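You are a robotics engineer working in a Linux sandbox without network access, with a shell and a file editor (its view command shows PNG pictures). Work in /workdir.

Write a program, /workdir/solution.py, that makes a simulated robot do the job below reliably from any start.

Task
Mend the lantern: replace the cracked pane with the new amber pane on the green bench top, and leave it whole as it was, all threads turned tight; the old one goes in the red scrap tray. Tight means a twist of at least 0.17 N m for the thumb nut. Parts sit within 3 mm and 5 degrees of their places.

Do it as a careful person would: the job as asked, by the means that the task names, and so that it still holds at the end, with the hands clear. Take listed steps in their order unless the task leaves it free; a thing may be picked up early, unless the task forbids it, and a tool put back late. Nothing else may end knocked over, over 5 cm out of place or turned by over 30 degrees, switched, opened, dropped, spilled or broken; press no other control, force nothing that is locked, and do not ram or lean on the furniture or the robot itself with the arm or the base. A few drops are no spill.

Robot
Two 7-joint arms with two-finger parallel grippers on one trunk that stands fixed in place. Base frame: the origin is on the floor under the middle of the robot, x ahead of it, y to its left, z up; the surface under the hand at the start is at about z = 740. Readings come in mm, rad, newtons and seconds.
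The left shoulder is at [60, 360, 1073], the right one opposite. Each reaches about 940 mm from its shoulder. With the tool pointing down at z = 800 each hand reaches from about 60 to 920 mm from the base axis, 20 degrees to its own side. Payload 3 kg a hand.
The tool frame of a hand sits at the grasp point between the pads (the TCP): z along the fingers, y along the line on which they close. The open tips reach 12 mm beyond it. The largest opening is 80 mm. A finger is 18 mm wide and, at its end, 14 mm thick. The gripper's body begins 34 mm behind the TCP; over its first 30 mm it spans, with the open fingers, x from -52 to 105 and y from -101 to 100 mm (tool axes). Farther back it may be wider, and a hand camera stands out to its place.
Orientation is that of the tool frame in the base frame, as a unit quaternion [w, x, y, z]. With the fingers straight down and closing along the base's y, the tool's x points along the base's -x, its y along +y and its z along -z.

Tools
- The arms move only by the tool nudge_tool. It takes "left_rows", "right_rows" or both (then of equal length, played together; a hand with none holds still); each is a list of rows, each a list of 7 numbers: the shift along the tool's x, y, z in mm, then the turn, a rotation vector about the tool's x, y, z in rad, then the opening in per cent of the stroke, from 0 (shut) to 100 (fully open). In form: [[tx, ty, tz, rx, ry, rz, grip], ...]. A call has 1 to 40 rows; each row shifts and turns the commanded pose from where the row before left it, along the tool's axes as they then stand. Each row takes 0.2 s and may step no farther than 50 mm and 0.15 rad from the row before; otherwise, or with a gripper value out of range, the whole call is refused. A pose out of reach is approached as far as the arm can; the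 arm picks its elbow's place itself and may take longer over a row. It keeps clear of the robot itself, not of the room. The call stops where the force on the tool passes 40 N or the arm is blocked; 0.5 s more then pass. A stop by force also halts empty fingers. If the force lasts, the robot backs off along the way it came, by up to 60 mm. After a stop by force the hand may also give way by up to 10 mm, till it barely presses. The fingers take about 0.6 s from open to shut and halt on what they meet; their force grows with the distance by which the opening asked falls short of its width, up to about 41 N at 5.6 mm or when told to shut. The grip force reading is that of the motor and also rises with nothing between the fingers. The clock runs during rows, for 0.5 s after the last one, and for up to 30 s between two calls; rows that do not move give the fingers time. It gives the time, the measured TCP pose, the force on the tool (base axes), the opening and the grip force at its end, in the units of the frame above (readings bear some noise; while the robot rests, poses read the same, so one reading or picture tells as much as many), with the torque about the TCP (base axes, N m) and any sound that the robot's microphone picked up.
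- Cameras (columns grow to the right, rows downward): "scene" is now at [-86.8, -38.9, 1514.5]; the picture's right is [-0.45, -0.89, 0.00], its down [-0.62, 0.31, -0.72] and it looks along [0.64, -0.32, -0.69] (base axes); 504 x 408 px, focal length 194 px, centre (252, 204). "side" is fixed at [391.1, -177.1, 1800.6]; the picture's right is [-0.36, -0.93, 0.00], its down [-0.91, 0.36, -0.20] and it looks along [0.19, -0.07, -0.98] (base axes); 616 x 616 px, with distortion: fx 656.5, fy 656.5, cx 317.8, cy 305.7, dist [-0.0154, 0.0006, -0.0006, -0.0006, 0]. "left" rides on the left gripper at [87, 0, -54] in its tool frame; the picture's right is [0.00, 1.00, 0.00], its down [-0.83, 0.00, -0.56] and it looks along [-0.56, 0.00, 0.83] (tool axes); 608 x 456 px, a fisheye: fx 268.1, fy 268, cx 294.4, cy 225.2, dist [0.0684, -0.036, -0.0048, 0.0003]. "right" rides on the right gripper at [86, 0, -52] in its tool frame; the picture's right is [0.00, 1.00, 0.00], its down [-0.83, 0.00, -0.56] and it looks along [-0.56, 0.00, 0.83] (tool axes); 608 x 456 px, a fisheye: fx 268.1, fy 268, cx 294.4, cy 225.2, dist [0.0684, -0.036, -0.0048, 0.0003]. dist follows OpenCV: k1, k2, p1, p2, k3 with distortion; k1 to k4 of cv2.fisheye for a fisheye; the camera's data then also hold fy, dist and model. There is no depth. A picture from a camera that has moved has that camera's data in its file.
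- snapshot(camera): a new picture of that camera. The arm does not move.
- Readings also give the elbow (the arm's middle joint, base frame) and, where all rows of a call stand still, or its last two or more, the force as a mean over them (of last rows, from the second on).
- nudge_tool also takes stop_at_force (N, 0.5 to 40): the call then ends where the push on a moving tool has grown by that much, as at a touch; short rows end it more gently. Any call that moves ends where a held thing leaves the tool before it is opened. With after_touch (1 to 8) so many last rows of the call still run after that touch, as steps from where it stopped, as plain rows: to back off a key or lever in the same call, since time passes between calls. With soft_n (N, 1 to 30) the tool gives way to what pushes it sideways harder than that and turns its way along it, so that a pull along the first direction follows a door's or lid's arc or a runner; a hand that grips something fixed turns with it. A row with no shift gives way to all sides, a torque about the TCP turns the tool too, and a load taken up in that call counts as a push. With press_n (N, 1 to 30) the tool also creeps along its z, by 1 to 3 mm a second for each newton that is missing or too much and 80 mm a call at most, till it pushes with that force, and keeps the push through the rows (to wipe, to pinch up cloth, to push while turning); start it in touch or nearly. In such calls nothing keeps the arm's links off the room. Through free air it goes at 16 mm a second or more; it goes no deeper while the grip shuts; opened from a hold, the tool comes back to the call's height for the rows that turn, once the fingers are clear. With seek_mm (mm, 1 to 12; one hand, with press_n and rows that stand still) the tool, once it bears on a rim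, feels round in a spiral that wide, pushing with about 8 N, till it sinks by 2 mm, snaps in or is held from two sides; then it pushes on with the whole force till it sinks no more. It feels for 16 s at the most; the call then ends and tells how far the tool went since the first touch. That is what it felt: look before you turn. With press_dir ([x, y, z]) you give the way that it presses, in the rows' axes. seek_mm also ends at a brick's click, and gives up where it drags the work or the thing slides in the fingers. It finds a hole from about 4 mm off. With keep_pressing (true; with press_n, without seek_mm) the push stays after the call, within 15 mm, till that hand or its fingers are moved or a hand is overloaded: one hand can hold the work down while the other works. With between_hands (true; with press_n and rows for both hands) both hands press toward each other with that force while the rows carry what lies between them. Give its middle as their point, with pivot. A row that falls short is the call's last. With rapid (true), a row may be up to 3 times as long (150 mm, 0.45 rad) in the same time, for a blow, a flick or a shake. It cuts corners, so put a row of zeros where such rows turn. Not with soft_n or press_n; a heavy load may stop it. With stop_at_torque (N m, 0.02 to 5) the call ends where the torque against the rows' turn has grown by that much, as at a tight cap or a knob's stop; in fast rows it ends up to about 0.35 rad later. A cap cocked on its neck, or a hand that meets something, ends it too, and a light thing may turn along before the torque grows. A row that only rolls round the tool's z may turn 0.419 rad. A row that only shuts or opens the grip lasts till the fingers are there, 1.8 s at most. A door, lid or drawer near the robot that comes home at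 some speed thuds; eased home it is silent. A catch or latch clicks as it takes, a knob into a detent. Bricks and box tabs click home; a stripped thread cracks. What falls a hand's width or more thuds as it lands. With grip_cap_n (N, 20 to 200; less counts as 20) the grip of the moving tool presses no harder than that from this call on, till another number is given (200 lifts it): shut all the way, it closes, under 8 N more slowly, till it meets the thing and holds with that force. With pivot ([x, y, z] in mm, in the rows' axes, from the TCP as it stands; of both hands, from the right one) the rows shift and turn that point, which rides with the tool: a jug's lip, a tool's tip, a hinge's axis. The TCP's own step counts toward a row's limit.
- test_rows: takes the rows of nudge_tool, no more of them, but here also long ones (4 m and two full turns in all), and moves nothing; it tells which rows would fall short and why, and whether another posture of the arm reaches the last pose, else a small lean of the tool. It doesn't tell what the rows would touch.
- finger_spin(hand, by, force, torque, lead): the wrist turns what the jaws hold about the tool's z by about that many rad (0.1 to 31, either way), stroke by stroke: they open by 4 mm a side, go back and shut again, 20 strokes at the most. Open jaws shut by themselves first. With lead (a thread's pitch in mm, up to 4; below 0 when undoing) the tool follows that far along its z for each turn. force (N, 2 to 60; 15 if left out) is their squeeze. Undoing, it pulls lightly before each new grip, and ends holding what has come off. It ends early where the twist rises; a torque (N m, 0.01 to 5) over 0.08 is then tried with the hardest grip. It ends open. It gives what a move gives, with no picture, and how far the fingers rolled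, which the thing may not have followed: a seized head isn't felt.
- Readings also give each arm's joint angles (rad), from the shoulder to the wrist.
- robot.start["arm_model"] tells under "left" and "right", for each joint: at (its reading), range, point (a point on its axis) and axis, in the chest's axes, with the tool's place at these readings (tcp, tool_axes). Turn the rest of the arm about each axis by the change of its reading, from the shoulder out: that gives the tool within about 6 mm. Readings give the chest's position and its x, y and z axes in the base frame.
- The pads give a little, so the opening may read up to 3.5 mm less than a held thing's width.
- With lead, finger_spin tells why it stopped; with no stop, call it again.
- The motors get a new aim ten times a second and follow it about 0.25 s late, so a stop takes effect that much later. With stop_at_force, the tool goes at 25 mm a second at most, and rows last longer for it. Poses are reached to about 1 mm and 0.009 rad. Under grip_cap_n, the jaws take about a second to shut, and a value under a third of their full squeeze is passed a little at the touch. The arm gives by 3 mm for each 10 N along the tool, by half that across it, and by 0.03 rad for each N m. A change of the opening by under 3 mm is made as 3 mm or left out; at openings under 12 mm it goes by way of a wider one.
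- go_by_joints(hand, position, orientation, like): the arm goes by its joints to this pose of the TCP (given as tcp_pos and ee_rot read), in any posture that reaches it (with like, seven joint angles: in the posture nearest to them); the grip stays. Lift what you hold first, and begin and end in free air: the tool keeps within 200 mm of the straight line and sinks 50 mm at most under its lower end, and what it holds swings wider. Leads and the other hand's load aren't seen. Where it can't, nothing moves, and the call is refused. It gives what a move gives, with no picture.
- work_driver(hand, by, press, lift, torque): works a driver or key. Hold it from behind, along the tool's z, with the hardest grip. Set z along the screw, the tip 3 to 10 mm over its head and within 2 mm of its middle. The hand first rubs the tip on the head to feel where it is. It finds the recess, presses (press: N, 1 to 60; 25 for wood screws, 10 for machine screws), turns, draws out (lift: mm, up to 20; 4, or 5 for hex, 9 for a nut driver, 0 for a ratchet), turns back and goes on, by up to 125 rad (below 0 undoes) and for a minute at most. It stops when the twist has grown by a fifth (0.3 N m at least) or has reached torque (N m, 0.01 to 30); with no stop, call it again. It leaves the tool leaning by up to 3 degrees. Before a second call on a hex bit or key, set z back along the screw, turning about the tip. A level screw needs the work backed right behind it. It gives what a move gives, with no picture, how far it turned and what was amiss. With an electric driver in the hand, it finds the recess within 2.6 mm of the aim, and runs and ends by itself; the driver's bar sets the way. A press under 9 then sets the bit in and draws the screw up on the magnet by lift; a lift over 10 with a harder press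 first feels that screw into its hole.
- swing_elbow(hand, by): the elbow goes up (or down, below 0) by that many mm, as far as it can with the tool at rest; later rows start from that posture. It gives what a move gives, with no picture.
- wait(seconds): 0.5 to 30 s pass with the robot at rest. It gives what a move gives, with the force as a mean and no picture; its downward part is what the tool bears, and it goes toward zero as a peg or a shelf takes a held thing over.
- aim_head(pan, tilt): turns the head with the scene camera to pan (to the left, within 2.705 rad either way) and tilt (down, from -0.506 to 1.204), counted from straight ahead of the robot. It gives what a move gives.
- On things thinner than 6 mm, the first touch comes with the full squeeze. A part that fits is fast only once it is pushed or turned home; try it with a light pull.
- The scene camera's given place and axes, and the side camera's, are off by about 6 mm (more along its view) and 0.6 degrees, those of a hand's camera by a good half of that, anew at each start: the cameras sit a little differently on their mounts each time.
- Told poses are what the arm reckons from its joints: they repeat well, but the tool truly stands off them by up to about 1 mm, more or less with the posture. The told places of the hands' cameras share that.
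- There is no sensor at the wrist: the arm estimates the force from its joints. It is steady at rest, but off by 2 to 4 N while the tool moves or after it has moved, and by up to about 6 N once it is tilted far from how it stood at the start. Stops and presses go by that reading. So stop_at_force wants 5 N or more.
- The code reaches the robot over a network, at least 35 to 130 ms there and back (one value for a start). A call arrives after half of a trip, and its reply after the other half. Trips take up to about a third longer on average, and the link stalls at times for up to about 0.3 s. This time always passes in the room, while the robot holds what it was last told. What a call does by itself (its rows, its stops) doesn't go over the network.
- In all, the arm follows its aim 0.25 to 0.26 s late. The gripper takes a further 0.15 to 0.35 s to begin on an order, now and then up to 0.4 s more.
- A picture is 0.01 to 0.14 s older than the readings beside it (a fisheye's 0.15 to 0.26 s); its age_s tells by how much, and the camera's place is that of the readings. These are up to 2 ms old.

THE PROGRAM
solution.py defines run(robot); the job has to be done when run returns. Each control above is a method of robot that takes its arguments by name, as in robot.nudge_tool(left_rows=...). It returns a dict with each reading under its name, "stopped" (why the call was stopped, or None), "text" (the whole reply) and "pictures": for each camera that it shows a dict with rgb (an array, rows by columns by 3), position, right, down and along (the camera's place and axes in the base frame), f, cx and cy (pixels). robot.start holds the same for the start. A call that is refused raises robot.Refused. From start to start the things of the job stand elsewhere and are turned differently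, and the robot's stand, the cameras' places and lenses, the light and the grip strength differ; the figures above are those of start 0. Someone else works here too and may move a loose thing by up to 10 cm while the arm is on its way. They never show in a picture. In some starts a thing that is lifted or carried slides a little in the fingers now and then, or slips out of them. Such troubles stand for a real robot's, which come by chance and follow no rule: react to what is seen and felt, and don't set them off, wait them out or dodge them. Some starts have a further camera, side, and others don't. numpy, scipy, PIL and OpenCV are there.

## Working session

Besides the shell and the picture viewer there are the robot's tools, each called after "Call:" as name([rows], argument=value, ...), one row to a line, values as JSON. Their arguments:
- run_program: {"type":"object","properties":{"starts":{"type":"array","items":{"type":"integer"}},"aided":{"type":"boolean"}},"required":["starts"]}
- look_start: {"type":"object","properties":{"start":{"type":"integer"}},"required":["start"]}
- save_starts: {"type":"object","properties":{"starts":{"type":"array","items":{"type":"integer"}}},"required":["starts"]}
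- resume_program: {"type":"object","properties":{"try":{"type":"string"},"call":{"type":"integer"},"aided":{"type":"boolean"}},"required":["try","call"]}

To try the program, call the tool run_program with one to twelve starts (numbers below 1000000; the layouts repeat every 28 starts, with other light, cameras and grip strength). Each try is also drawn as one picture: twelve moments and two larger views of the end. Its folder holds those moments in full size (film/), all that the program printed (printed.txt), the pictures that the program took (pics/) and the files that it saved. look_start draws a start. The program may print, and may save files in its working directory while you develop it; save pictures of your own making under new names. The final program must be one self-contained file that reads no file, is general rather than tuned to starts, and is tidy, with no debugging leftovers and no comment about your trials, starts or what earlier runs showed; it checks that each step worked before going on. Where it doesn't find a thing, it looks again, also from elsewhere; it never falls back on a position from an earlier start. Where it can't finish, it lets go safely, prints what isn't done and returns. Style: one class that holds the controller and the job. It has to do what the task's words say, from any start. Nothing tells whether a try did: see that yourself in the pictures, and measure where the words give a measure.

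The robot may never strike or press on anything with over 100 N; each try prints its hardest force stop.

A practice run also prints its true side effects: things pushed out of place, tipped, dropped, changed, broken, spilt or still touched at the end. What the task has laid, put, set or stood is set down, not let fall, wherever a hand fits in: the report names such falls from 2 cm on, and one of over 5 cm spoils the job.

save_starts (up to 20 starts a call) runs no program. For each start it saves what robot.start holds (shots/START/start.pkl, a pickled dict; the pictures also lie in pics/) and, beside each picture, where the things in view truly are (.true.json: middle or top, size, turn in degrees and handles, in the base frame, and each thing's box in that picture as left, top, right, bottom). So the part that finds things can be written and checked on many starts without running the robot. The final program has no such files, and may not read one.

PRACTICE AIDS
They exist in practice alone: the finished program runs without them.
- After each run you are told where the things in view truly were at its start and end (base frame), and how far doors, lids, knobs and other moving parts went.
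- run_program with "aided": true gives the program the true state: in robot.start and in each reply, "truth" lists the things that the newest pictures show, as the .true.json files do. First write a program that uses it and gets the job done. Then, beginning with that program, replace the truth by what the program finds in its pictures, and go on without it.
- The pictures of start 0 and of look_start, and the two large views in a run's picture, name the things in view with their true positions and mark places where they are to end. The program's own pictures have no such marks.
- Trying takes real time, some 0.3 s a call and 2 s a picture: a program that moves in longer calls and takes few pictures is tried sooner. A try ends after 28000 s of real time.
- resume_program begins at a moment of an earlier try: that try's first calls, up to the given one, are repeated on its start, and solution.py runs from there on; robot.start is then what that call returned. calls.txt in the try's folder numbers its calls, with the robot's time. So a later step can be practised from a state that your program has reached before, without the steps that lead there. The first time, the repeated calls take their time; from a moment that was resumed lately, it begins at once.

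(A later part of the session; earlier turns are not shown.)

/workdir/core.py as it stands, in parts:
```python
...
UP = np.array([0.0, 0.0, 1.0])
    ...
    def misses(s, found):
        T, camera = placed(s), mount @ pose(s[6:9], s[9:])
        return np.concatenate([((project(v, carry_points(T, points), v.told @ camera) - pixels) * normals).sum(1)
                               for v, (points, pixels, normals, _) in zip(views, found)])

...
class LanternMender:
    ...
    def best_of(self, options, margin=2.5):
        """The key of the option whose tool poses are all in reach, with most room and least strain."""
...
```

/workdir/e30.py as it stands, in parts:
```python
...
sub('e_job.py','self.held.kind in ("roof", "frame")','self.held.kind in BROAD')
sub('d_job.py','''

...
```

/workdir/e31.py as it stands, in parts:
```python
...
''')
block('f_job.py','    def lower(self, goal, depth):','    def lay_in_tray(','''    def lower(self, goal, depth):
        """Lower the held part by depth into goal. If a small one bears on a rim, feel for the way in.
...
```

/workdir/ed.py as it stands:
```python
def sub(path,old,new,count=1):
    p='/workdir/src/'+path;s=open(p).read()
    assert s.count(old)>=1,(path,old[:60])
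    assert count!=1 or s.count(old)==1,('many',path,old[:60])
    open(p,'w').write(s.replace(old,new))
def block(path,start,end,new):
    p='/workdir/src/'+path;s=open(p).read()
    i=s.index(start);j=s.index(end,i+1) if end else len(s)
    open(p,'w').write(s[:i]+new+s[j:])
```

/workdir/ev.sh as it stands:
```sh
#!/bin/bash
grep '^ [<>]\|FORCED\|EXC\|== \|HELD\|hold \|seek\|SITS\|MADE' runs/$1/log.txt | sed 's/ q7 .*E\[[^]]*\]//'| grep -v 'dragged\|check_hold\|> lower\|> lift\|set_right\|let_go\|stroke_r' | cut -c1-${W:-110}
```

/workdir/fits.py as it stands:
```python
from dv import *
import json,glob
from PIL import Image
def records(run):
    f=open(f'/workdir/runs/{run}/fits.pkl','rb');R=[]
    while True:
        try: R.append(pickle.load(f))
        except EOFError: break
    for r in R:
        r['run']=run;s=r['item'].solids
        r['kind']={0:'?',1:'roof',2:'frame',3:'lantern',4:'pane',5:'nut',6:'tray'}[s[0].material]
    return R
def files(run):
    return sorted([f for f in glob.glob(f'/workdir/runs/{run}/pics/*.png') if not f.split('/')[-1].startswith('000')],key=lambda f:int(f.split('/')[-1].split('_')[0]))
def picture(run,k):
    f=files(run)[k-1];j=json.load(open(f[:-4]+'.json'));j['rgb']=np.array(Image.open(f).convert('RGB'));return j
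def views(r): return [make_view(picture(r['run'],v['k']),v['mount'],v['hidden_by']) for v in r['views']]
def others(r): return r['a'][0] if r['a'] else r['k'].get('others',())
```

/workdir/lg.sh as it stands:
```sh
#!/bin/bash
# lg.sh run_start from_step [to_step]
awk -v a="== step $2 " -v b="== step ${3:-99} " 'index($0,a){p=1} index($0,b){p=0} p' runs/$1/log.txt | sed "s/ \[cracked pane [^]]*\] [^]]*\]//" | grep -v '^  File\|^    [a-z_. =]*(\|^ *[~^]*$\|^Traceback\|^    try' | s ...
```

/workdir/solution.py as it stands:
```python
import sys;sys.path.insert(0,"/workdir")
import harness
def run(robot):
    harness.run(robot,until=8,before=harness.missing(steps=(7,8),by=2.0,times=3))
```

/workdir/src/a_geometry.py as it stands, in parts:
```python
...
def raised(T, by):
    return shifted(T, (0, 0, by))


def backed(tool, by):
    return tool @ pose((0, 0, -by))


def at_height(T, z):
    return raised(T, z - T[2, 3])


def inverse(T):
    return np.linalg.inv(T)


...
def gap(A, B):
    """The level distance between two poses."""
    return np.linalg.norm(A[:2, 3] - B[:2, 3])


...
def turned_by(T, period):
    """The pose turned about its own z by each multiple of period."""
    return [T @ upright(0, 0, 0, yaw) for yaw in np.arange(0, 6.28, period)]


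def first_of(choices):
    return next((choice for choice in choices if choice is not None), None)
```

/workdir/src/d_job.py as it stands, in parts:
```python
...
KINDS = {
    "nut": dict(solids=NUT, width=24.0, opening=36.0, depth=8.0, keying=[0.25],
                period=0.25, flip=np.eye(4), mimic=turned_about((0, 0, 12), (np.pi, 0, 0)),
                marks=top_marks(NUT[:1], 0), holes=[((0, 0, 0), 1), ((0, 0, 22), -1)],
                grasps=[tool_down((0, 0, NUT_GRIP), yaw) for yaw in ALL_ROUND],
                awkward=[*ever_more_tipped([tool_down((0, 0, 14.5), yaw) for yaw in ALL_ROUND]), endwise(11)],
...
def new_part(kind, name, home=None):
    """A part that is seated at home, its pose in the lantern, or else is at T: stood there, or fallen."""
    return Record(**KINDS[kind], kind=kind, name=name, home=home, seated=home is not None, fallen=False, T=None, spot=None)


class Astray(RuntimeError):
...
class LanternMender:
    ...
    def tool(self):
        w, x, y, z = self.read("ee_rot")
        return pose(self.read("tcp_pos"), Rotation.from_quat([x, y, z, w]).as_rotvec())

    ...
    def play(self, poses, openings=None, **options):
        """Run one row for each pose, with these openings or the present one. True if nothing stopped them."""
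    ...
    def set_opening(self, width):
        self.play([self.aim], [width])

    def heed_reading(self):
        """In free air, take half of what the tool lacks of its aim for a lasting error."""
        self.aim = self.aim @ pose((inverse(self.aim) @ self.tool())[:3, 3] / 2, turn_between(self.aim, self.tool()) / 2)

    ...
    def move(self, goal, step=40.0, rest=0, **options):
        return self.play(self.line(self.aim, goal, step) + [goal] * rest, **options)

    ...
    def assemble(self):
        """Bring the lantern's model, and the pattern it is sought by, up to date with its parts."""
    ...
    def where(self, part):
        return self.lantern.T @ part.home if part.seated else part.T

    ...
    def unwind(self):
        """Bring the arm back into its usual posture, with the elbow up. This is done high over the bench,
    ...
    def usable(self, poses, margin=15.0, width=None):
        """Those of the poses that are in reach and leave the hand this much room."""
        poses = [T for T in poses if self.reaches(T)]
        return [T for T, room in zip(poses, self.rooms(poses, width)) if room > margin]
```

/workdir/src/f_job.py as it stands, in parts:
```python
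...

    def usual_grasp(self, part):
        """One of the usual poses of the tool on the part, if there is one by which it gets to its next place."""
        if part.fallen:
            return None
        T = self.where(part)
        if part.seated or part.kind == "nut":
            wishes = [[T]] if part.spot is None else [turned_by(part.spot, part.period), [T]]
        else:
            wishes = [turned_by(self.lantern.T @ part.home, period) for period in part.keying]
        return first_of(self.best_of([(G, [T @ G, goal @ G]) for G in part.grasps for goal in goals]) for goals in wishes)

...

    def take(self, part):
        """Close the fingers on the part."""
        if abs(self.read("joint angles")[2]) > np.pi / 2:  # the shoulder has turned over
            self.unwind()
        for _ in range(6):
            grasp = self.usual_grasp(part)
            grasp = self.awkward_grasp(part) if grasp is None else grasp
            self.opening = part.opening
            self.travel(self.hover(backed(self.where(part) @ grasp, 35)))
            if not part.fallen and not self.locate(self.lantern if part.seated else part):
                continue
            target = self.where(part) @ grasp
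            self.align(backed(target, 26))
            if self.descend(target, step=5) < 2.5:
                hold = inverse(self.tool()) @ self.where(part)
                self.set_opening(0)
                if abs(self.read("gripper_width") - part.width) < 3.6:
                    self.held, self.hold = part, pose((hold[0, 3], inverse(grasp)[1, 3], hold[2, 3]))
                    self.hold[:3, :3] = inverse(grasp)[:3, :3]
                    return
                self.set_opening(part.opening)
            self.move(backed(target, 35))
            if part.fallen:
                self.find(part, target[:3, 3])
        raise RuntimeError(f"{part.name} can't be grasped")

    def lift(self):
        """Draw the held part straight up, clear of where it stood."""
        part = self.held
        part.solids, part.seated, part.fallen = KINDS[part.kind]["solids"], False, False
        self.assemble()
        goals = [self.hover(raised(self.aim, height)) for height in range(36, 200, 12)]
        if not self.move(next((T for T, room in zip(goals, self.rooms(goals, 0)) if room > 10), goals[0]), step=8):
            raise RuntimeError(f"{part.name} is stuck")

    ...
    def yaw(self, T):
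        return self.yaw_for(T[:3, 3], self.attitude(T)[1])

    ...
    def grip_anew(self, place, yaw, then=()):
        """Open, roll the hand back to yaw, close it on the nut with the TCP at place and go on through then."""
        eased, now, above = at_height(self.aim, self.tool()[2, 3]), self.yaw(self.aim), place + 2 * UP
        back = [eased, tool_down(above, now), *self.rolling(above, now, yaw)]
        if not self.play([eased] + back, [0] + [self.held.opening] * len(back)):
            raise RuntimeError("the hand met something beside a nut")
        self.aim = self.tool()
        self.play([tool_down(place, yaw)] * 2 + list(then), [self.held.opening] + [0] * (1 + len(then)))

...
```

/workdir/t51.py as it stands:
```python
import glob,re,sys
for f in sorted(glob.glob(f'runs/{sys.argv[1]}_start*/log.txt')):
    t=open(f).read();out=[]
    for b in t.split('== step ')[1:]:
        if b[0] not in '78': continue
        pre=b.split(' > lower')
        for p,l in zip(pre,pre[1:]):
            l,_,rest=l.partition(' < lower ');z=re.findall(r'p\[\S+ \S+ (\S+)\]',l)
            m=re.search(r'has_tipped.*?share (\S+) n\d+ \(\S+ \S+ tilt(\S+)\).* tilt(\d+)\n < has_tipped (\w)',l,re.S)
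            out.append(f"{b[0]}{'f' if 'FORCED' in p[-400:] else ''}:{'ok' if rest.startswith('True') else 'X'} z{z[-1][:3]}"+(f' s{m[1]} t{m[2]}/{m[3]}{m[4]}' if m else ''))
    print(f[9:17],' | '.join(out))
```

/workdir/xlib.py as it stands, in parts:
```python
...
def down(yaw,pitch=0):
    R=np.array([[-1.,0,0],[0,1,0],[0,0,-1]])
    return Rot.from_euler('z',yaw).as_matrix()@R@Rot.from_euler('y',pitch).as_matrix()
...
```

```bash
cd /workdir && cat pv.py | head -30; python pv.py 067_start218 262 294; ls runs | tail -12; ./ev.sh 067_start218 | tail -30
```

```text
"""pv.py run call1 call2 ... -> my/v.png : pictures of these snapshot calls"""
import sys,re
from fits import *
run=sys.argv[1];ks={};n=0
for l in open(f'runs/{run}/log.txt'):
    m=re.match(r'  #(\d+) snap',l)
    if m: n+=1;ks[int(m.group(1))]=n
F=files(run);a=[Image.open(F[ks[int(c)]-1]) for c in sys.argv[2:]]
w=min(len(a),2);im=Image.new('RGB',(608*w,456*((len(a)+1)//2)))
for i,x in enumerate(a): im.paste(x,(608*(i%2),456*(i//2)))
im.save('my/v.png')
066_start202
066_start203
066_start210
066_start211
066_start212
066_start216
067_start217
067_start218
067_start219
067_start221
067_start222
067_start223
 > seat
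    hold [-0.07 51.94 12.85] [-0.007, 0.001, 1.57]
  FORCED miss
 < lower False
 > park
    hold [-0.68 51.78 12.9 ] [-0.014, 0.003, 1.57]
 > take the frame
    hold [-0.32 51.88 13.66] [-0.004, -0.003, 1.57]
  FORCED miss
 < lower False
 > park
    HELD off [ 0.56 -0.28 -5.25] tilt 1 1
    hold [-0.76 51.53 18.97] [-0.03, -0.03, 1.569]
 > take the frame
    hold [ 0.52 52.07 13.92] [-0.01, 0.002, 1.568]
  FORCED miss
 < lower False
 > park
    hold [ 0.31 52.16 13.54] [-0.015, 0.007, 1.568]
 > take the frame
EXC Astray('the frame slipped out of the fingers') put_on seat travel follow play
 > recover the frame
 > find the frame 
    SITS frame 4v 0.14 n64
    MADE frame 4 [598.8, -357.4, 747.0] yaw-124 tilt0 seated0 best (1.7, 1.02) TRUE [([600.0, -358.0, 747.0], 
== step 7 put on the frame call 260 t 550 real 550 cpu 58
 > take the frame
EXC RuntimeError("the frame can't be grasped") put_on pick_up take
 > give_up
== end call 300 t 602 real 589 cpu 60
```

View /workdir/my/v.png

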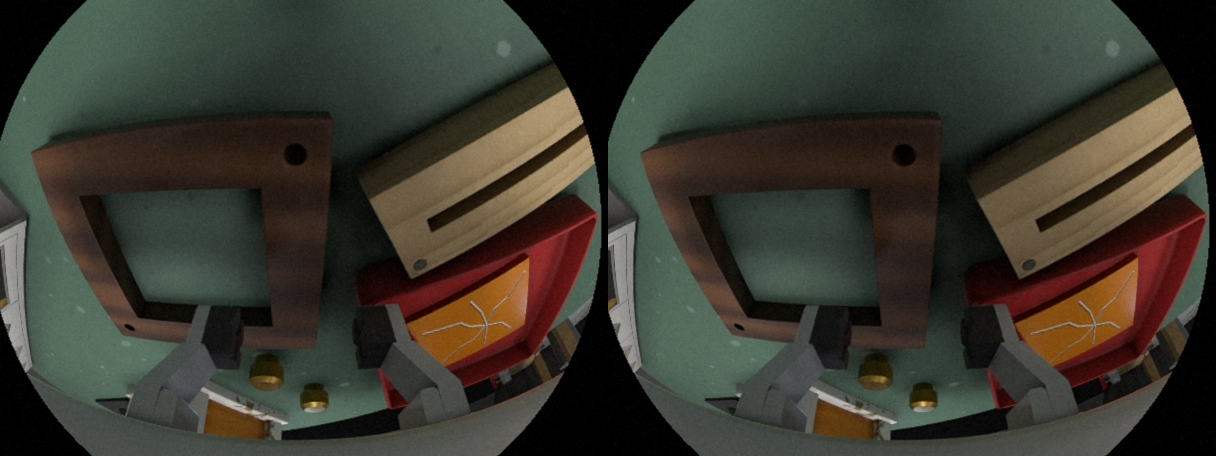

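```bash
cd /workdir && ls runs/067_start218; cat runs/067_start218/*.txt | grep -i -E "rack|stand|tray|holder" | head -12 | cut -c1-250; W=200 ./lg.sh 067_start219 4 5 | sed 's/ q7 .*E\[[^]]*\]//' | head -30
```

```text
calls.txt
ck0.pkl
ck1.pkl
ck2.pkl
ck3.pkl
ck4.pkl
ck5.pkl
ck6.pkl
ck7.pkl
film
film.png
fits.pkl
log.txt
pics
printed.txt
see.pkl
solution.py
    crack (490.9,-189.8,752.0 yaw91.6 tilt0.0) 0.0
    crack (437.4,-139.3,752.0 yaw-178.4 tilt0.0) 0.0
    crack (386.9,-192.8,752.0 yaw-88.4 tilt0.0) 0.205
    crack (440.4,-243.3,752.0 yaw1.6 tilt0.0) 0.021
    fit tray 4v share 0.56 n1029 (447.4,-466.3,740.0 yaw-14.3 tilt0.0) moved[ 0.95 -2.48  0.  ] err[-0.64  0.74  0.5 ] -0.3 tilt0
    fit tray 4v share 0.23 n183 (415.3,-188.5,740.0 yaw1.8 tilt0.0) moved[ -1.13 -12.25   0.  ] err[-32.71 278.47   0.5 ] 15.8 tilt0
    fit tray 4v share 0.27 n244 (415.1,-192.4,740.0 yaw1.8 tilt0.0) moved[-1.26 13.89  0.  ] err[-32.85 274.61   0.5 ] 15.8 tilt0
== step 5 put the cracked pane in the tray call 128 t 320 real 348 cpu 35
 > take the cracked pane
 > lay_in_tray
    fit tray 1v share 0.58 n189 (446.2,-467.2,740.0 yaw-14.2 tilt0.0) moved[-1.21 -0.9   0.  ] err[-1.85 -0.16  0.5 ] -0.2 tilt0
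 > tray_holds_pane
== step 4 take off the frame call 112 t 288 real 324 cpu 34
 > take the frame
 > unwind
  #113 [292] 18  p[598.6, -330.5, 1090.5] F[-0.8, 2.8, -0.3] Mz-0.06 w49.9
  #114 [293] swing_elbow {'hand': 'right', 'by': 300} p[598.6, -330.5, 1090.5] F[-0.8, 2.9, -0.3] Mz-0.08 w49.9
  #115 [295] go_by_joints {'hand': 'right', 'position': [599.2779883632622, -331.9849276040143, 1090.0], 'orientation': [-1.5832193053918227e-18, -0.025855933424953573, 0.9996656794682531, 6.121186872
  #116 [298] 11  p[419.3, -383.3, 903.4] F[0.9, 1.6, -0.6] Mz-0.19 w41.8
  #117 snap
    fit white lantern 1v share 0.70 n380 (447.5,-339.6,740.0 58.9) moved[0.57 0.29 0.  ] err[1.52 0.42 0.  ] -0.1
  #118 [300] 3  p[419.9, -383.9, 879.7] F[-0.3, 0.5, -0.9] Mz-0.02 w41.8
  #119 [301] 2  p[420.6, -384.7, 879.8] F[-0.1, 0.4, -1.0] Mz-0.08 w41.8
  #120 [303] 6 SF p[420.8, -384.2, 854.3] F[1.4, 0.1, -0.7] Mz0.03 w41.8
  #121 [304] 1  p[420.7, -384.2, 854.3] F[1.3, 0.1, -0.8] Mz0.01 w23.6
 > lift
  #122 [306] 7  p[421.1, -384.7, 907.1] F[0.8, 0.6, -2.0] Mz-0.14 w23.6
 > park
  #123 [314] 26  p[711.0, -544.9, 784.1] F[0.3, 2.1, -1.4] Mz-0.08 w23.6
  #124 snap
 > check_hold 
    fit frame 1v share 0.77 n226 (711.2,-492.8,769.4 89.6) moved[-0.03  0.15 -0.29] err[ 0.24  0.24 -0.56] 0.6
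    hold [ 0.04 52.15 14.66] [-0.002, -0.002, 1.572]
  #125 [316] 5 SF p[711.8, -545.0, 762.5] F[0.1, 1.1, -0.1] Mz-0.05 w23.6
  #126 [318] 7 SF p[712.3, -545.2, 754.3] F[1.3, 0.3, 2.5] Mz-0.09 w23.6
 > let_go
  #127 [319] 1  p[711.2, -544.7, 752.8] F[0.7, 0.9, -1.5] Mz0.04 w42.5 stops so far: 1, the hardest at 40 N row 1: the force on the t
  #128 [320] 6  p[711.5, -545.0, 787.4] F[1.0, 2.3, -1.3] Mz-0.02 w42.5 stops so far: 1, the hardest at 40 N
  #129 snap
    fit frame 1v share 0.80 n268 (711.9,-493.2,739.6 90.1 tilt0.2) moved[-0.16 -0.19  0.  ] err[-0.11 -0.24 -0.36] 0.1
 > set_right the frame
```

```bash
cd /workdir && cat src/b_models.py && cat harness.py
```

```text
# --------------------------------------------------------------------------------- models

# How the sides and the top of each material look, once the bench top is scaled to its colour here.
COLOURS = {"bench": ((92, 120, 105), (92, 120, 105)), "black": ((20, 20, 20), (38, 40, 40)),
           "wood": ((42, 33, 23), (88, 67, 56)), "white": ((125, 128, 127), (125, 128, 127)),
           "amber": ((100, 70, 28), (150, 95, 28)), "brass": ((45, 42, 12), (120, 100, 45)),
           "red": ((108, 21, 20), (130, 30, 30)), "pine": ((85, 80, 55), (185, 170, 125)),
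           "motley": ((125, 128, 127), (125, 128, 127)), "hand": ((0, 0, 0), (0, 0, 0))}
MATERIALS = list(COLOURS)
PALETTE = np.array(list(COLOURS.values()), float)
# The range of log(red / green), log(blue / green) and brightness in which each is recognised.
TINTS = {"bench": ((-0.5, -0.13), (-0.32, -0.03), (22, 175)), "black": ((-0.11, 0.09), (-0.13, 0.13), (0, 95)),
         "wood": ((0.09, 0.45), (-0.42, 0.0), (12, 120)), "white": ((-0.14, 0.14), (-0.17, 0.12), (50, 400)),
         "amber": ((0.2, 0.9), (-2.5, -0.36), (22, 220)), "brass": ((-0.3, 0.4), (-2.5, -0.42), (12, 400)),
         "red": ((0.5, 3.0), (-0.3, 0.3), (20, 200)), "pine": ((0.02, 0.25), (-0.45, -0.16), (105, 400)),
         "paper": ((-0.12, 0.14), (-0.14, 0.12), (80, 400))}


def solid(material, x, y, z, round_=False, sharp=True):
    """A box or an upright cylinder between these bounds; sharp if its edges can be trusted."""
    low, high = np.sort(np.array([x, y, z], float)).T
    return Record(material=MATERIALS.index(material), middle=(low + high) / 2,
                  half=(high - low) / 2, round=round_, sharp=sharp)


def rod(material, radius, z, x=0.0, y=0.0, sharp=True):
    return solid(material, (x - radius, x + radius), (y - radius, y + radius), z, True, sharp)


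def moved(solids, T):
    """The solids in a pose that turns them by right angles only."""
    return [Record(**{**vars(s), "middle": carry_points(T, s.middle), "half": np.abs(T[:3, :3]) @ s.half})
            for s in solids]


def thing(solids, T, **more):
    return Record(solids=solids, T=T, **more)


def ring(material, outer, inner, z):
    """Four bars around an opening; outer and inner are the half sizes in x and y."""
    return ([solid(material, (-outer[0], outer[0]), (s * inner[1], s * outer[1]), z) for s in (-1, 1)]
            + [solid(material, (s * inner[0], s * outer[0]), (-inner[1], inner[1]), z) for s in (-1, 1)])


def fingers(width):
    """The fingers at this opening, in the tool frame."""
    return ([solid("hand", (-10, 10), (s * width / 2, s * (width / 2 + 14)), (-10, 11)) for s in (-1, 1)]
            + [solid("hand", (-11, 11), (s * (width / 2 + 4), s * (width / 2 + 28)), (-36, -8)) for s in (-1, 1)])


PALM = [solid("hand", (-52, 27), (-101, 101), (-50, -36))]  # what hides things from the hand's camera
HAND = [solid("hand", (-25, 25), (-101, 101), (-100, -34)), solid("hand", (-52, 0), (-22, 22), (-100, -47)),
        solid("hand", (0, 72), (-22, 22), (-110, -68)), solid("hand", (70, 105), (-22, 22), (-100, -47)),
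        rod("hand", 50, (-270, -100))]

BENCH = 740.0
# Every part has its origin in the middle of its underside.
WALL = 52.0  # from the lantern's axis to its panes, and to its studs in x and y
PANE_TOP, POST_TOP, STUD_TOP = 87.0, 100.0, 134.0
SEAT = {"pane": 12.0, "frame": 100.0, "roof": 114.0, "nut": 120.0}  # heights in the lantern
STUDS = [(-WALL, -WALL), (WALL, WALL)]
POSTS = [solid("white", (a * 42, a * 62), (b * 42, b * 62), (12, POST_TOP)) for a in (-1, 1) for b in (-1, 1)]
BODY = [solid("white", (-68, 68), (-68, 68), (0, 12)), rod("white", 20, (12, 62), sharp=False), *POSTS,
        *[rod("brass", 3, (POST_TOP, STUD_TOP - 2), x, y) for x, y in STUDS]]
PANE = [solid("amber", (-46.5, 46.5), (-2.5, 2.5), (0, PANE_TOP))]
FRAME = ring("wood", (64, 64), (40, 40), (0, 14))
ROOF = [solid("black", (-64, 64), (-64, 64), (0, 6)), rod("black", 34, (6, 16), sharp=False),
        rod("black", 22, (16, 26), sharp=False), rod("black", 13.5, (26, 48), sharp=False)]
NUT = [rod("brass", 12.2, (8, 19)), rod("brass", 8, (0, 8)), rod("brass", 9, (21.9, 22))]
RACK = [solid("pine", (-61.5, 61.5), (-21.5, 21.5), (-8, 16))]
TRAY = ring("red", (85, 75), (81, 71), (0, 25)) + [solid("red", (-81, 81), (-71, 71), (0, 4), sharp=False)]
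SCRAP = [solid("amber", (-81, 81), (-71, 71), (4, 9))]  # where the old pane may lie in the tray

ROOM_WALL = [solid("motley", (-600, 600), (0, 10), (0, 500))]
BOARD = [solid("motley", (-210, 210), (-1.5, 1.5), (0, 300))]  # the leaflet is a tent of two of these
BOARDS = [pose((0, -66.5, 0), (-0.262, 0, 0)), pose((0, 89, 0), (0.262, 0, 0))]
"""dev harness: logging + checkpoints around core.LanternMender"""
import sys,os,pickle,time,json,traceback,builtins
sys.path.insert(0,'/workdir')
import numpy as np, core
from core import *
np.set_printoptions(suppress=True,precision=2,linewidth=250)
LOG=None;QUIET=[];SHARES=[];STEP=[0]
def log(*a):
    global LOG
    if LOG is None: LOG=open('log.txt','w')
    print(*a,file=LOG,flush=True)
class Proxy:
    def __init__(s,r,n0=0):
        s.r=r;s.n=n0;s.t=r.start.get('time_s',0);s.start=r.start;s.Refused=r.Refused;s.truth=r.start.get('truth',[]);s.m=None;s.snaps=0;s.verbose=True
    def heldlog(s):
        m=s.m;T=m.tool()@m.hold;h={'nut':11,'roof':24,'frame':7,'pane':43.5}[m.held.kind];c=carry_points(T,(0,0,h))
        t=min([t for t in s.truth if m.held.kind in t['name']] or [None],key=lambda t:t and np.linalg.norm(np.array(t['centre'])-c))
        if t:
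            d=(np.array(t['centre'])-c)
            if np.linalg.norm(d)>3.5: log('    HELD off',d,'tilt',t['tilt'],round(np.degrees(tilt_of(T))))
    def __getattr__(s,name):
        f=getattr(s.r,name)
        def g(**k):
            o=f(**k);s.n+=1;s.t=o.get('time_s',s.t)
            if name=='snapshot': s.snaps+=1;s.truth=o.get('truth',[]);s.m and s.m.held and s.heldlog();log(f'  #{s.n} snap',*[f"[{t['name']} {t['centre']} yaw{t['yaw']} tilt{t['tilt']}]" for t in s.truth if t.get('tilt',0)>2 and not(s.m and s.m.held and s.m.held.kind in t['name'])])
            else:
                h=s.m.hand if s.m else 'right'
                extra=[l.replace('the force on the tool changed by as much as was asked','force').replace('; the commanded pose','|').split('|')[0].replace('stopped in ','').replace(' (right hand)','').replace(' (left hand)','')[:150] for l in o['text'].split('\n') if l and not l.startswith(('left','right','time_s','chest','head'))]
                rows=k.get(h+'_rows',[])
                opt={a:b for a,b in k.items() if not a.endswith('_rows')}
                if name=='test_rows': log(f'  #{s.n} test',o['text'][:200].replace('\n',' '))
                if h+'_tcp_pos' in o and name!='test_rows': log(f"  #{s.n} [{s.t:.0f}] {name if name!='nudge_tool' else len(rows)} {opt or ''} p{o[h+'_tcp_pos']} F{o[h+'_contact_force']} Mz{o[h+'_moment'][2]} w{o[h+'_gripper_width']} q7 {o[h+'_joint angles'][6]} Q{[round(q,2) for q in o[h+'_joint angles'][:6]]} E{[round(q) for q in o[h+'_elbow']]}",*extra)
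            return o
        return g
def fmt(T): return f"({T[0,3]:.1f},{T[1,3]:.1f},{T[2,3]:.1f} yaw{np.degrees(yaw_of(T)):.1f} tilt{np.degrees(np.arccos(min(1,abs(T[2,2])))):.1f})"
def install(m,P):
    f0=core.fit;BUSY=[0];mv=core.make_view;REC=open('fits.pkl','wb')
    def make_view(*a,**k):
        v=mv(*a,**k);v.k=P.snaps;v.n=P.n;return v
    core.make_view=make_view
    def fit(item,views,*a,**k):
        if BUSY[0]:
            r=f0(item,views,*a,**k);SHARES.append(r.share);return r
        if len(a)==4 and a[2]==(8,5,3,2,2): return f0(item,views,*a,**k)
        if k.get('reaches')==(6,2): 
            r=f0(item,views,*a,**k);QUIET.append(f'{r.count}/{r.share:.2f}');return r
        rec=dict(item=thing(item.solids,item.T),views=[dict(k=v.k,n=v.n,mount=inverse(v.told)@v.T,hidden_by=v.hidden_by) for v in views],a=a,k=k,truth=P.truth,hand=m.hand)
        r=f0(item,views,*a,**k);rec['r']=r;pickle.dump(rec,REC);REC.flush();c=carry_points(r.T,np.mean([np.min([s.middle-s.half for s in item.solids[:1]],0),np.max([s.middle+s.half for s in item.solids[:1]],0)],0))
        T=[t for t in P.truth if 'centre' in t];tt=''
        want={id(NUT):'nut',id(ROOF):'roof',id(FRAME):'frame',id(TRAY):'tray'}.get(id(item.solids),'pane' if item.solids[0] is PANE[0] else 'white lantern')
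        T=[t for t in T if want in t['name']]
        if T:
            t=min(T,key=lambda t:np.linalg.norm(np.array(t['centre'])-c))
            top=carry_points(r.T,[0,0,t['size'][2]/2]);tt=f" err{top-np.array(t['centre'])} {np.degrees(wrapped(yaw_of(r.T)-np.radians(t['yaw']),np.pi/2)):.1f} tilt{t['tilt']}"
        log(f"    fit {want} {len(views)}v share {r.share:.2f} n{r.count} {fmt(r.T)} moved{r.T[:3,3]-item.T[:3,3]}{tt}")
        return r
    core.fit=fit
    s0=core.search
    def search(*a,**k):
        r=s0(*a,**k);log('    search',a[1][0][0],*[f'{s:.2f}@{T[0,3]:.0f},{T[1,3]:.0f},{T[2,3]:.0f}/{np.degrees(yaw_of(T)):.0f}' for s,T in r]);return r
    core.search=search
    p0=core.pane_shift
    def ps(v,T):
        r=p0(v,T);t=min([t for t in P.truth if t['name']=='amber pane'] or [dict(centre=[0,0,0])],key=lambda t:np.linalg.norm(np.array(t['centre'])-T[:3,3]));log('    pane_shift',r,'true',carry_points(inverse(T),t['centre']));return r
    core.pane_shift=ps
    c0=core.crack_share
    def crack(*a):
        r=c0(*a)
        if r>=0: log("    crack",fmt(a[1]),round(r,3))
        return r
    core.crack_share=crack
    b0=LanternMender.best_fit
    def best_fit(self,item,views,guesses,**k):
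        BUSY[0]=len(guesses)>3;r=b0(self,item,views,guesses,**k)
        if BUSY[0]: log('    best of',len(guesses),f'{len(views)}v',f'{r.share:.2f}',r.count,r.count and fmt(r.T),r.count and r.T[:3,2],[(t['centre'],t['yaw'],t['tilt']) for t in P.truth if getattr(item,'kind','?') in t['name']])
        BUSY[0]=0;return r
    LanternMender.best_fit=best_fit
    SEE=open('see.pkl','wb')
    def meta(views): return [dict(k=v.k,n=v.n,mount=inverse(v.told)@v.T,hidden_by=v.hidden_by) for v in views]
    def mine(kind): return [(t['centre'],t['yaw'],t['tilt']) for t in P.truth if kind in t['name'] and 'centre' in t and not (kind=='pane' and t['centre'][2]==795 and t['tilt']==0)]
    g0=core.sightings
    def sightings(views,solids,things,around):
        r=g0(views,solids,things,around);log('    sightings',len(views),np.round(r).tolist())
        pickle.dump(dict(what='sight',views=meta(views),solids=solids,things=things,around=around,truth=P.truth,r=r),SEE);SEE.flush();return r
    core.sightings=sightings
    o0=LanternMender.make_out;t0=core.tally;LAST=[0,[]]
    def tally(*a):
        LAST[0]=t0(*a);return LAST[0]
    core.tally=tally
    def make_out(self,part,views,place):
        rec=dict(what='make',views=meta(views),solids=part.solids,things=[thing(t.solids,t.T) for t in (self.bench,*self.things())],place=place,truth=P.truth,kind=part.kind)
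        BUSY[0]=1;SHARES.clear();r=o0(self,part,views,place);BUSY[0]=0;rec['T']=part.T;pickle.dump(rec,SEE);SEE.flush()
        h={'nut':11,'roof':24,'frame':7,'pane':43.5}[part.kind]
        log('    MADE',part.kind,len(views),r and f'{carry_points(self.where(part),(0,0,h)).round(1).tolist()} yaw{np.degrees(yaw_of(self.where(part))):.0f} tilt{np.degrees(tilt_of(self.where(part))):.0f} seated{int(part.seated)}','best',max([(round(float(v+s),2),round(float(v),2)) for v,s in zip(LAST[0]@probes(part.solids)[1],SHARES)]),'TRUE',mine(part.kind));return r
    LanternMender.make_out=make_out
    i0=LanternMender.sits_in_place
    def sits_in_place(self,part,views,least=.4):
        f=f0(thing(part.solids,self.lantern.T@part.home),views,self.things(),SNUG,(3,2,2));log(f'    SITS {part.kind} {len(views)}v {f.share:.2f} n{f.count}');b=BUSY[0];BUSY[0]=1;r=i0(self,part,views,least);BUSY[0]=b;return r
    LanternMender.sits_in_place=sits_in_place
    a0=LanternMender.awkward_grasp
    def awkward_grasp(self,part):
        t=time.process_time();G=a0(self,part);T=self.where(part)@G;log(f'    awkward tip{lean_of(G):.2f} lean{lean_of(T):.2f} cam{T[2,0]:.2f} G{G[:3,3]} stretch{self.stretch(T):.0f} cpu{time.process_time()-t:.1f}');return G
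    LanternMender.awkward_grasp=awkward_grasp
    for name in 'find take lift let_go park regrasp seat lower lay_in_tray unscrew screw_down dragged stroke_range comes_off check_hold calibrate'.split()+EXTRA:
        def wrap(name,f):
            def g(self,*a,**k):
                name=='dragged' or log(f' > {name}',*[getattr(x,'name','') for x in a]);r=f(self,*a,**k)
                if name=='check_hold': log('    hold',self.hold[:3,3],Rotation.from_matrix(self.hold[:3,:3]@np.diag([1,-1,-1])).as_rotvec().round(3).tolist())
                elif name=='dragged': log(f' < dragged {r:.3f}',*QUIET[:6],[t['yaw'] for t in P.truth if t['name']=='white lantern']);QUIET.clear()
                elif r is not None and name!='calibrate': log(f' < {name}',r)
                return r
            return g
        if hasattr(LanternMender,name): setattr(LanternMender,name,wrap(name,getattr(LanternMender,name)))
EXTRA=['has_tipped','unwind','recover','set_right','give_up','tray_holds_pane']
def run(robot,resume=None,until=None,before=None):
    first=0
    if resume:
        ck=pickle.load(open(resume,'rb'));P=Proxy(robot,ck['n']);P.start=ck['start']
        m=LanternMender.__new__(LanternMender);m.__dict__.update(ck['vars']);m.robot=P;first=ck['step']
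        for p in m.parts:
            s=p.solids;vars(p).update(KINDS[p.kind]);p.solids=PANE+RACK if len(s)>len(p.solids) else p.solids
    else:
        P=Proxy(robot);m=LanternMender(P)
    P.m=m;install(m,P)
    if before: before(m)
    all_steps=m.steps;t0=time.time()
    def steps():
        out=[]
        for k,(name,f) in enumerate(all_steps()):
            if k<first or (until is not None and k>until): continue
            def g(k=k,name=name,f=f):
                STEP[0]=k;log(f'== step {k} {name} call {P.n} t {P.t:.0f} real {time.time()-t0:.0f} cpu {time.process_time():.0f}')
                v={a:b for a,b in vars(m).items() if a!='robot' and not callable(b)}
                pickle.dump(dict(vars=v,n=P.n,step=k,start={a:b for a,b in P.start.items() if a!='pictures'}),open(f'ck{k}.pkl','wb'))
                try: f()
                except BaseException as e:
                    log('EXC',repr(e),*[f.name for f in traceback.extract_tb(e.__traceback__) if f.name not in('g','<lambda>')]);raise
            out.append((name,g))
        return out
    m.steps=steps
    m.mend()
    log(f'== end call {P.n} t {P.t:.0f} real {time.time()-t0:.0f} cpu {time.process_time():.0f}')

def forced(chances,seed=0,times=(0.5,6)):
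    """before-hook: open the fingers at a random moment after the first lift-off of a step"""
    def before(m):
        rng=np.random.default_rng(int(abs(m.robot.start['right_tcp_pos'][0])*100+abs(m.robot.start['left_tcp_pos'][1])*7)+seed)
        due=[None];done=set();p0=m.play;l0=m.lift;P=m.robot
        def lift():
            key=(id(m.held),STEP[0])
            if key not in done:
                done.add(key)
                if rng.random()<chances.get(STEP[0],chances.get(m.held.kind,0)): due[0]=P.t+rng.uniform(*times)
            l0()
        def play(poses,openings=None,**k):
            if due[0] is not None and (not m.held or k): due[0]=None
            if due[0] is not None:
                n=max(0,int((due[0]-P.t)/0.2)-1)
                if n<min(len(poses),36):
                    due[0]=None;part,m.held=m.held,None;poses=(poses+poses[-1:]*3)[:n+3]
                    p0(poses,[0]*n+[part.width+10]*3);m.held=part;m.opening=0;log('  FORCED drop',part.kind,fmt(m.tool()))
                    raise Astray(part,'forced')
            return p0(poses,openings,**k)
        m.play=play;m.lift=lift
    return before

def missing(steps=(7,8,9),by=3.5,times=1):
    """before-hook: the first lowering of these steps is aimed beside the place"""
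    def before(m):
        l0=m.lower;done=[];rng=np.random.default_rng(int(abs(m.robot.start['right_tcp_pos'][0])*100+abs(m.robot.start['left_tcp_pos'][1])*7))
        def lower(goal,depth):
            if STEP[0] in steps and done.count(STEP[0])<times:
                done.append(STEP[0]);c=(goal@m.hold)[:3,3];a=rng.uniform(0,6.28)
                off=pose(by*heading(a)*(2 if m.held.kind=='nut' else .6))@turned_about(c,rng.choice([-1,1])*by/73*.7*UP)
                log('  FORCED miss');goal=off@goal;m.move(at_height(goal,m.aim[2,3]),rest=2)
            return l0(goal,depth)
        m.lower=lower
    return before
```

```bash
cd /workdir && python t51.py 067 | tail -50 | cut -c1-200
```

```text
start217 7f:X z865 s0.90 t1.5/1F | 7f:X z886 | 7f:X z887 | 7:ok z853 s0.91 t0.2/0F | 8f:ok z895 s0.63 t0.1/1F
start218 7f:X z886 | 7f:X z885 | 7f:X z887
start219 7f:X z858 s0.81 t1.7/2F | 7f:X z887 | 7f:X z887 | 7:ok z852 s0.80 t0.3/0F | 8f:X z912 s0.87 t3.9/4T | 8f:ok z895 s0.79 t2.3/2F
start221 7f:ok z853 s0.87 t0.2/1F | 8f:X z919 | 8f:X z917 s0.83 t1.7/2F | 8f:ok z895 s0.83 t2.4/2F
start222 7f:X z886 | 7f:X z887 | 7f:X z867 s0.81 t1.4/1F | 7:ok z854 s0.86 t0.1/0F | 8f:X z914 | 8f:ok z896 s0.67 t2.4/3F
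start223 7f:X z886 | 7f:X z886 | 7f:X z887 | 7:ok z853 s0.91 t0.2/0F | 8f:X z912 s0.75 t3.5/4T | 8f:ok z896 s0.53 t2.2/2F
```

```bash
cd /workdir && for s in 217 219 222; do echo "--- $s"; W=170 ./lg.sh 067_start$s 7 8 | sed 's/ q7 .*E\[[^]]*\]//' | grep -A14 "< has_tipped False" | head -16; done
```

```text
--- 217
 < has_tipped False
  #206 [430] 5 SF p[563.2, -181.3, 875.0] F[-0.1, -1.2, 0.1] Mz-0.03 w23.5 row 4: force
  #207 [431] 4 SF p[562.6, -180.8, 866.2] F[-0.6, 0.7, 2.4] Mz-0.08 w23.4 row 4: force
  #208 [432] 2 SF p[562.8, -180.8, 866.4] F[0.9, -1.4, 3.4] Mz-0.25 w23.4 row 2: force
  #209 [433] 7 SF p[562.8, -180.8, 865.9] F[0.4, -0.3, 1.2] Mz-0.32 w23.4 row 3: force
 < lower False
  #210 [436] 9  p[562.1, -180.0, 933.1] F[-0.2, 0.8, -1.8] Mz-0.09 w23.4
 > park
  #211 [440] 15  p[650.2, -392.8, 784.2] F[0.2, -0.2, 1.2] Mz-0.03 w23.4
  #212 snap
 > check_hold 
    fit frame 1v share 0.21 n59 (675.8,-348.9,768.5 149.4 tilt1.1) moved[-0.35 -0.15 -0.55] err[-0.04 -0.84 -2.45] -0.6 tilt7
    hold [-1.25 51.73 12.97] [-0.042, -0.109, -0.001]
  #213 [443] 5 SF p[650.8, -394.2, 763.3] F[1.1, 0.0, 1.0] Mz-0.17 w23.4
  #214 [445] 7 SF p[651.1, -394.1, 754.9] F[0.3, 0.6, 3.6] Mz-0.08 w23.4 row 7: force
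--
--- 219
 < has_tipped False
  #182 [416] 5 SF p[420.3, -385.6, 873.1] F[0.5, 0.7, -1.2] Mz-0.07 w23.6 stops so far: 1, the hardes
  #183 [417] 3 SF p[419.8, -384.8, 859.5] F[1.6, -0.1, 0.7] Mz-0.06 w23.6 stops so far: 1, the hardest
  #184 [418] 4 SF p[419.6, -384.7, 858.8] F[0.2, 0.9, -0.9] Mz-0.12 w23.6 stops so far: 1, the hardest 
 < lower False
  #185 [421] 10  p[420.0, -385.7, 933.0] F[-0.4, 0.8, -0.7] Mz-0.15 w23.6 stops so far: 1, the hardest
 > park
  #186 [428] 24  p[695.2, -543.5, 780.8] F[1.3, 1.9, -1.1] Mz-0.05 w23.6 stops so far: 1, the hardest
  #187 snap
 > check_hold 
    fit frame 1v share 0.84 n237 (693.8,-491.3,768.4 90.5 tilt5.2) moved[-0.94  0.37  0.96] err[ 0.45  0.51 -0.61] 0.5 tilt6
    hold [ 0.9  52.11 12.7 ] [0.051, 0.08, 1.569]
  #188 [430] 5 SF p[695.2, -544.0, 761.5] F[0.5, 0.8, -1.5] Mz0.07 w23.6 stops so far: 1, the hardest a
  #189 [433] 7 SF p[696.0, -542.8, 753.6] F[0.3, 0.6, -0.1] Mz-0.07 w23.6 stops so far: 1, the hardest 
  #190 [434] 3 SF p[695.7, -543.1, 753.6] F[1.0, 1.2, -0.3] Mz-0.15 w23.6 stops so far: 1, the hardest 
--
--- 222
 < has_tipped False
  #240 [499] 5 SF p[579.6, 176.4, 873.1] F[-1.3, 1.3, -0.4] Mz-0.05 w23.7 row 5: force
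  #241 [500] 3 SF p[579.0, 175.7, 873.4] F[0.6, 1.3, 1.2] Mz-0.11 w23.7 row 2: force
  #242 [502] 11 SF p[579.6, 175.9, 867.4] F[0.3, -0.8, -0.3] Mz0.01 w23.4 row 6: force
  #243 [503] 8 SF p[579.6, 176.0, 867.2] F[-0.7, 0.1, 1.1] Mz0.13 w23.4 row 3: force
 < lower False
  #244 [505] 9  p[578.8, 177.4, 932.6] F[0.4, -0.2, -2.9] Mz0.03 w23.4
 > park
  #245 [510] 15  p[448.4, 376.9, 784.9] F[0.9, 0.2, -0.4] Mz0.07 w23.4
  #246 snap
 > check_hold 
    fit frame 1v share 0.31 n90 (484.7,340.0,771.4 135.8 tilt0.7) moved[-0.49 -0.41  0.82] err[-0.42 -0.07 -0.63] 0.8 tilt8
    hold [ -1.02 -52.28  12.55] [-0.063, -0.124, 1.569]
  #247 [513] 5 SF p[449.3, 376.2, 762.8] F[-0.5, 0.0, -0.9] Mz0.12 w23.4
  #248 [515] 7 SF p[449.5, 376.7, 754.7] F[0.5, 0.9, -1.5] Mz0.11 w23.4 row 7: force
--
```

```bash
cd /workdir && cp -r src src_067 && cat > e32.py <<'EOF'
from ed import *
block('f_job.py','    def usual_grasp(self, part):','    def take(self, part):','''    def feasible(self, part, grasps, rise=0):
        """Those of the grasps, set higher by rise, that leave the fingers room and haven't failed twice."""
        T = self.where(part)
        tools = self.usable([raised(T @ G, rise) for G in grasps], 1, part.opening)
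        return [inverse(T) @ tool for tool in tools
                if sum(gap(tool, other) < 6 and abs(tool[:3, 1] @ other[:3, 1]) > 0.9 for other in part.misses) < 2]

    def usual_grasp(self, part):
        """One of the usual poses of the tool on the part, if there is one by which it gets to its next place."""
        if part.fallen:
            return None
        T, grasps = self.where(part), self.feasible(part, part.grasps)
        if part.seated or part.kind == "nut":
            wishes = [[T]] if part.spot is None else [turned_by(part.spot, part.period), [T]]
        else:
            wishes = [turned_by(self.lantern.T @ part.home, period) for period in part.keying]
        return first_of(self.best_of([(G, [T @ G, goal @ G]) for G in grasps for goal in goals]) for goals in wishes)

    def awkward_grasp(self, part):
        """A pose of the tool on a part that can't be taken in the usual way."""
        T = self.where(part)
        choices = (self.feasible(part, grasps, rise) for grasps in part.awkward for rise in part.rises)
        grasp = first_of(self.best_of([(G, [T @ G, backed(T @ G, 35)]) for G in grasps]) for grasps in choices)
        if grasp is None:
            raise RuntimeError(f"{part.name} lies where the fingers can't get round it")
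        return grasp

''')
sub('f_job.py','''            self.unwind()
        for _ in range(6):
            grasp = self.usual_grasp(part)''','''            self.unwind()
        for _ in range(8):
            grasp = self.usual_grasp(part)''')
sub('f_job.py','''                    self.hold[:3, :3] = inverse(grasp)[:3, :3]
                    return
                self.set_opening(part.opening)
            self.move(backed(target, 35))''','''                    self.hold[:3, :3], part.misses = inverse(grasp)[:3, :3], []
                    return
                self.set_opening(part.opening)
            part.misses.append(target)
            self.move(backed(target, 35))''')
sub('d_job.py','''    """A part that is seated at home, its pose in the lantern, or else is at T: stood there, or fallen."""
    return Record(**KINDS[kind], kind=kind, name=name, home=home, seated=home is not None, fallen=False, T=None, spot=None)''',
'''    """A part that is seated at home, its pose in the lantern, or else is at T: stood there, or fallen.
    spot is the place on the bench that is booked for it, misses are the tool's poses that failed to grasp it."""
    return Record(**KINDS[kind], kind=kind, name=name, home=home, seated=home is not None, fallen=False,
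                  T=None, spot=None, misses=[])''')
sub('f_job.py','''        self.assemble()
        self.set_opening(part.opening)
        self.move(raised(self.aim, 35), step=20, rest=4)''','''        self.assemble()
        self.play([self.eased()] * 2, [0, part.opening])
        self.set_opening(part.opening)
        self.move(raised(self.aim, 35), step=20, rest=4)''')
sub('d_job.py','''    def heed_reading(self):''','''    def eased(self):
        """The aim at which the hand no longer presses down."""
        return at_height(self.aim, max(self.aim[2, 3], self.tool()[2, 3]))

    def heed_reading(self):''')
EOF
python e32.py && cat ed.py && grep -n "def first_of" -A4 src/a_geometry.py && grep -n "def gap" -A4 src/a_geometry.py
```

```text
def sub(path,old,new,count=1):
    p='/workdir/src/'+path;s=open(p).read()
    assert s.count(old)>=1,(path,old[:60])
    assert count!=1 or s.count(old)==1,('many',path,old[:60])
    open(p,'w').write(s.replace(old,new))
def block(path,start,end,new):
    p='/workdir/src/'+path;s=open(p).read()
    i=s.index(start);j=s.index(end,i+1) if end else len(s)
    open(p,'w').write(s[:i]+new+s[j:])
109:def first_of(choices):
110-    return next((choice for choice in choices if choice is not None), None)
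111-
95:def gap(A, B):
96-    """The level distance between two poses."""
97-    return np.linalg.norm(A[:2, 3] - B[:2, 3])
98-
99-
```

```bash
cd /workdir && cat > e33.py <<'EOF'
from ed import *
sub('f_job.py','''        self.play([self.eased()] * 2, [0, part.opening])
        self.set_opening(part.opening)
''','''        self.play([self.eased()] * 2, [0, part.opening])
''')
sub('f_job.py','''        eased, now, above = at_height(self.aim, self.tool()[2, 3]), self.yaw(self.aim), place + 2 * UP''','''        eased, now, above = self.eased(), self.yaw(self.aim), place + 2 * UP''')
EOF
python e33.py && ./build.sh && cat rs.sh && ./rs.sh 067_start218 ck7 8; grep -n "== step 7" runs/067_start218/log.txt
```

```text
#!/bin/bash
# rs.sh run ck until [before-expr]
printf 'import sys;sys.path.insert(0,"/workdir")\nimport harness\nfrom harness import *\ndef run(robot):\n    harness.run(robot,resume="/workdir/runs/%s/ck%s.pkl",until=%s,before=%s)\n' $1 $2 $3 "${4:-None}" > /workdir/solution.py
grep "== step $2 " /workdir/runs/$1/log.txt | tail -1
285:== step 7 put on the frame call 168 t 393 real 411 cpu 39
442:== step 7 put on the frame call 260 t 550 real 550 cpu 58
```

```bash
cd /workdir && sed -i "s/s=p.solids;vars(p).update(KINDS\[p.kind\]);/s=p.solids;vars(p).update(KINDS[p.kind]);vars(p).setdefault('misses',[]);/" harness.py && grep -c misses harness.py
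```

```text
1
```

Call:
resume_program(try="067_start218", call=260, aided=true)

```text
start 218: the program crashed; ended at 550 s after 0 calls; force stops 0; side effects: none; picture: runs/068_start218/film.png
truly, at the start (base frame, mm): white lantern middle [440.0, -191.0, 807.0], turned -88.0 degrees; amber pane middle [438.0, -139.0, 795.0], turned 2.0 degrees; amber pane middle [441.0, -243.0, 795.0], turned 2.0 degrees; amber pane middle [570.0, -505.0, 791.0], turned -90.0 degrees; lantern frame middle [440.0, -191.0, 847.0], turned -88.0 degrees; lantern roof middle [440.0, -191.0, 878.0], turned -88.0 degrees; thumb nut middle [386.0, -141.0, 871.0], turned -88.0 degrees; thumb nut middle [493.0, -242.0, 871.0], turned -88.0 degrees; cracked pane middle [388.0, -193.0, 795.0], turned -88.0 degrees; red scrap tray top [448.0, -467.0, 744.0], turned -14.0 degrees; leaflet middle [703.0, -61.0, 885.0], turned -79.0 degrees; red scrap tray middle [448.0, -467.0, 752.0], turned -14.0 degrees
truly, at the end (base frame, mm): white lantern middle [438.0, -191.0, 807.0], turned -88.0 degrees; amber pane middle [490.0, -189.0, 795.0], turned -88.0 degrees; amber pane middle [436.0, -138.0, 795.0], turned 2.0 degrees; amber pane middle [440.0, -243.0, 795.0], turned 2.0 degrees; amber pane middle [386.0, -192.0, 795.0], turned 92.0 degrees; lantern frame middle [600.0, -358.0, 747.0], turned -124.0 degrees; lantern roof middle [415.0, -7.0, 764.0], turned -90.0 degrees; thumb nut middle [496.0, -327.0, 751.0], turned 30.0 degrees; thumb nut middle [431.0, -328.0, 751.0], turned 51.0 degrees; cracked pane middle [447.0, -472.0, 746.0], turned -179.0 degrees; red scrap tray top [448.0, -471.0, 744.0], turned -14.0 degrees; red scrap tray middle [448.0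, -471.0, 752.0], turned -14.0 degrees; leaflet middle [703.0, -61.0, 885.0], turned -79.0 degrees
Traceback (most recent call last):
  File "solution.py", line 5, in run
    harness.run(robot,resume="/workdir/runs/067_start218/ckck7.pkl",until=8,before=None)
    ~~~~~~~~~~~^^^^^^^^^^^^^^^^^^^^^^^^^^^^^^^^^^^^^^^^^^^^^^^^^^^^^^^^^^^^^^^^^^^^^^^^^
  File "/workdir/harness.py", line 118, in run
    ck=pickle.load(open(resume,'rb'));P=Proxy(robot,ck['n']);P.start=ck['start']
                   ~~~~^^^^^^^^^^^^^
FileNotFoundError: [Errno 2] No such file or directory: '/workdir/runs/067_start218/ckck7.pkl'
```

```bash
cd /workdir && ./rs.sh 067_start218 7 8
```

```text
== step 7 put on the frame call 260 t 550 real 550 cpu 58
```

Call:
resume_program(try="067_start218", call=260, aided=true)

```text
start 218: the program ran to its end; ended at 663 s after 58 calls; force stops 0; side effects: none; picture: runs/069_start218/film.png
truly, at the start (base frame, mm): white lantern middle [440.0, -191.0, 807.0], turned -88.0 degrees; amber pane middle [438.0, -139.0, 795.0], turned 2.0 degrees; amber pane middle [441.0, -243.0, 795.0], turned 2.0 degrees; amber pane middle [570.0, -505.0, 791.0], turned -90.0 degrees; lantern frame middle [440.0, -191.0, 847.0], turned -88.0 degrees; lantern roof middle [440.0, -191.0, 878.0], turned -88.0 degrees; thumb nut middle [386.0, -141.0, 871.0], turned -88.0 degrees; thumb nut middle [493.0, -242.0, 871.0], turned -88.0 degrees; cracked pane middle [388.0, -193.0, 795.0], turned -88.0 degrees; red scrap tray top [448.0, -467.0, 744.0], turned -14.0 degrees; leaflet middle [703.0, -61.0, 885.0], turned -79.0 degrees; red scrap tray middle [448.0, -467.0, 752.0], turned -14.0 degrees
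truly, at the end (base frame, mm): white lantern middle [438.0, -191.0, 807.0], turned -88.0 degrees; amber pane middle [490.0, -189.0, 795.0], turned -88.0 degrees; amber pane middle [436.0, -138.0, 795.0], turned 2.0 degrees; amber pane middle [440.0, -243.0, 795.0], turned 2.0 degrees; amber pane middle [386.0, -192.0, 795.0], turned 92.0 degrees; lantern frame middle [438.0, -191.0, 847.0], turned -88.0 degrees; lantern roof middle [438.0, -190.0, 878.0], turned -88.0 degrees; thumb nut middle [496.0, -327.0, 751.0], turned 30.0 degrees; thumb nut middle [431.0, -328.0, 751.0], turned 51.0 degrees; cracked pane middle [447.0, -472.0, 746.0], turned -179.0 degrees; red scrap tray top [448.0, -471.0, 744.0], turned -14.0 degrees; leaflet middle [703.0, -61.0, 885.0], turned -79.0 degrees; red scrap tray middle [448.0, -471.0, 752.0], turned -14.0 degrees
The lantern is mended.
```

```bash
cd /workdir && cp stub.py solution.py && cat stub.py
```

```text
import sys;sys.path.insert(0,"/workdir")
import harness
def run(robot):
    harness.run(robot)
```

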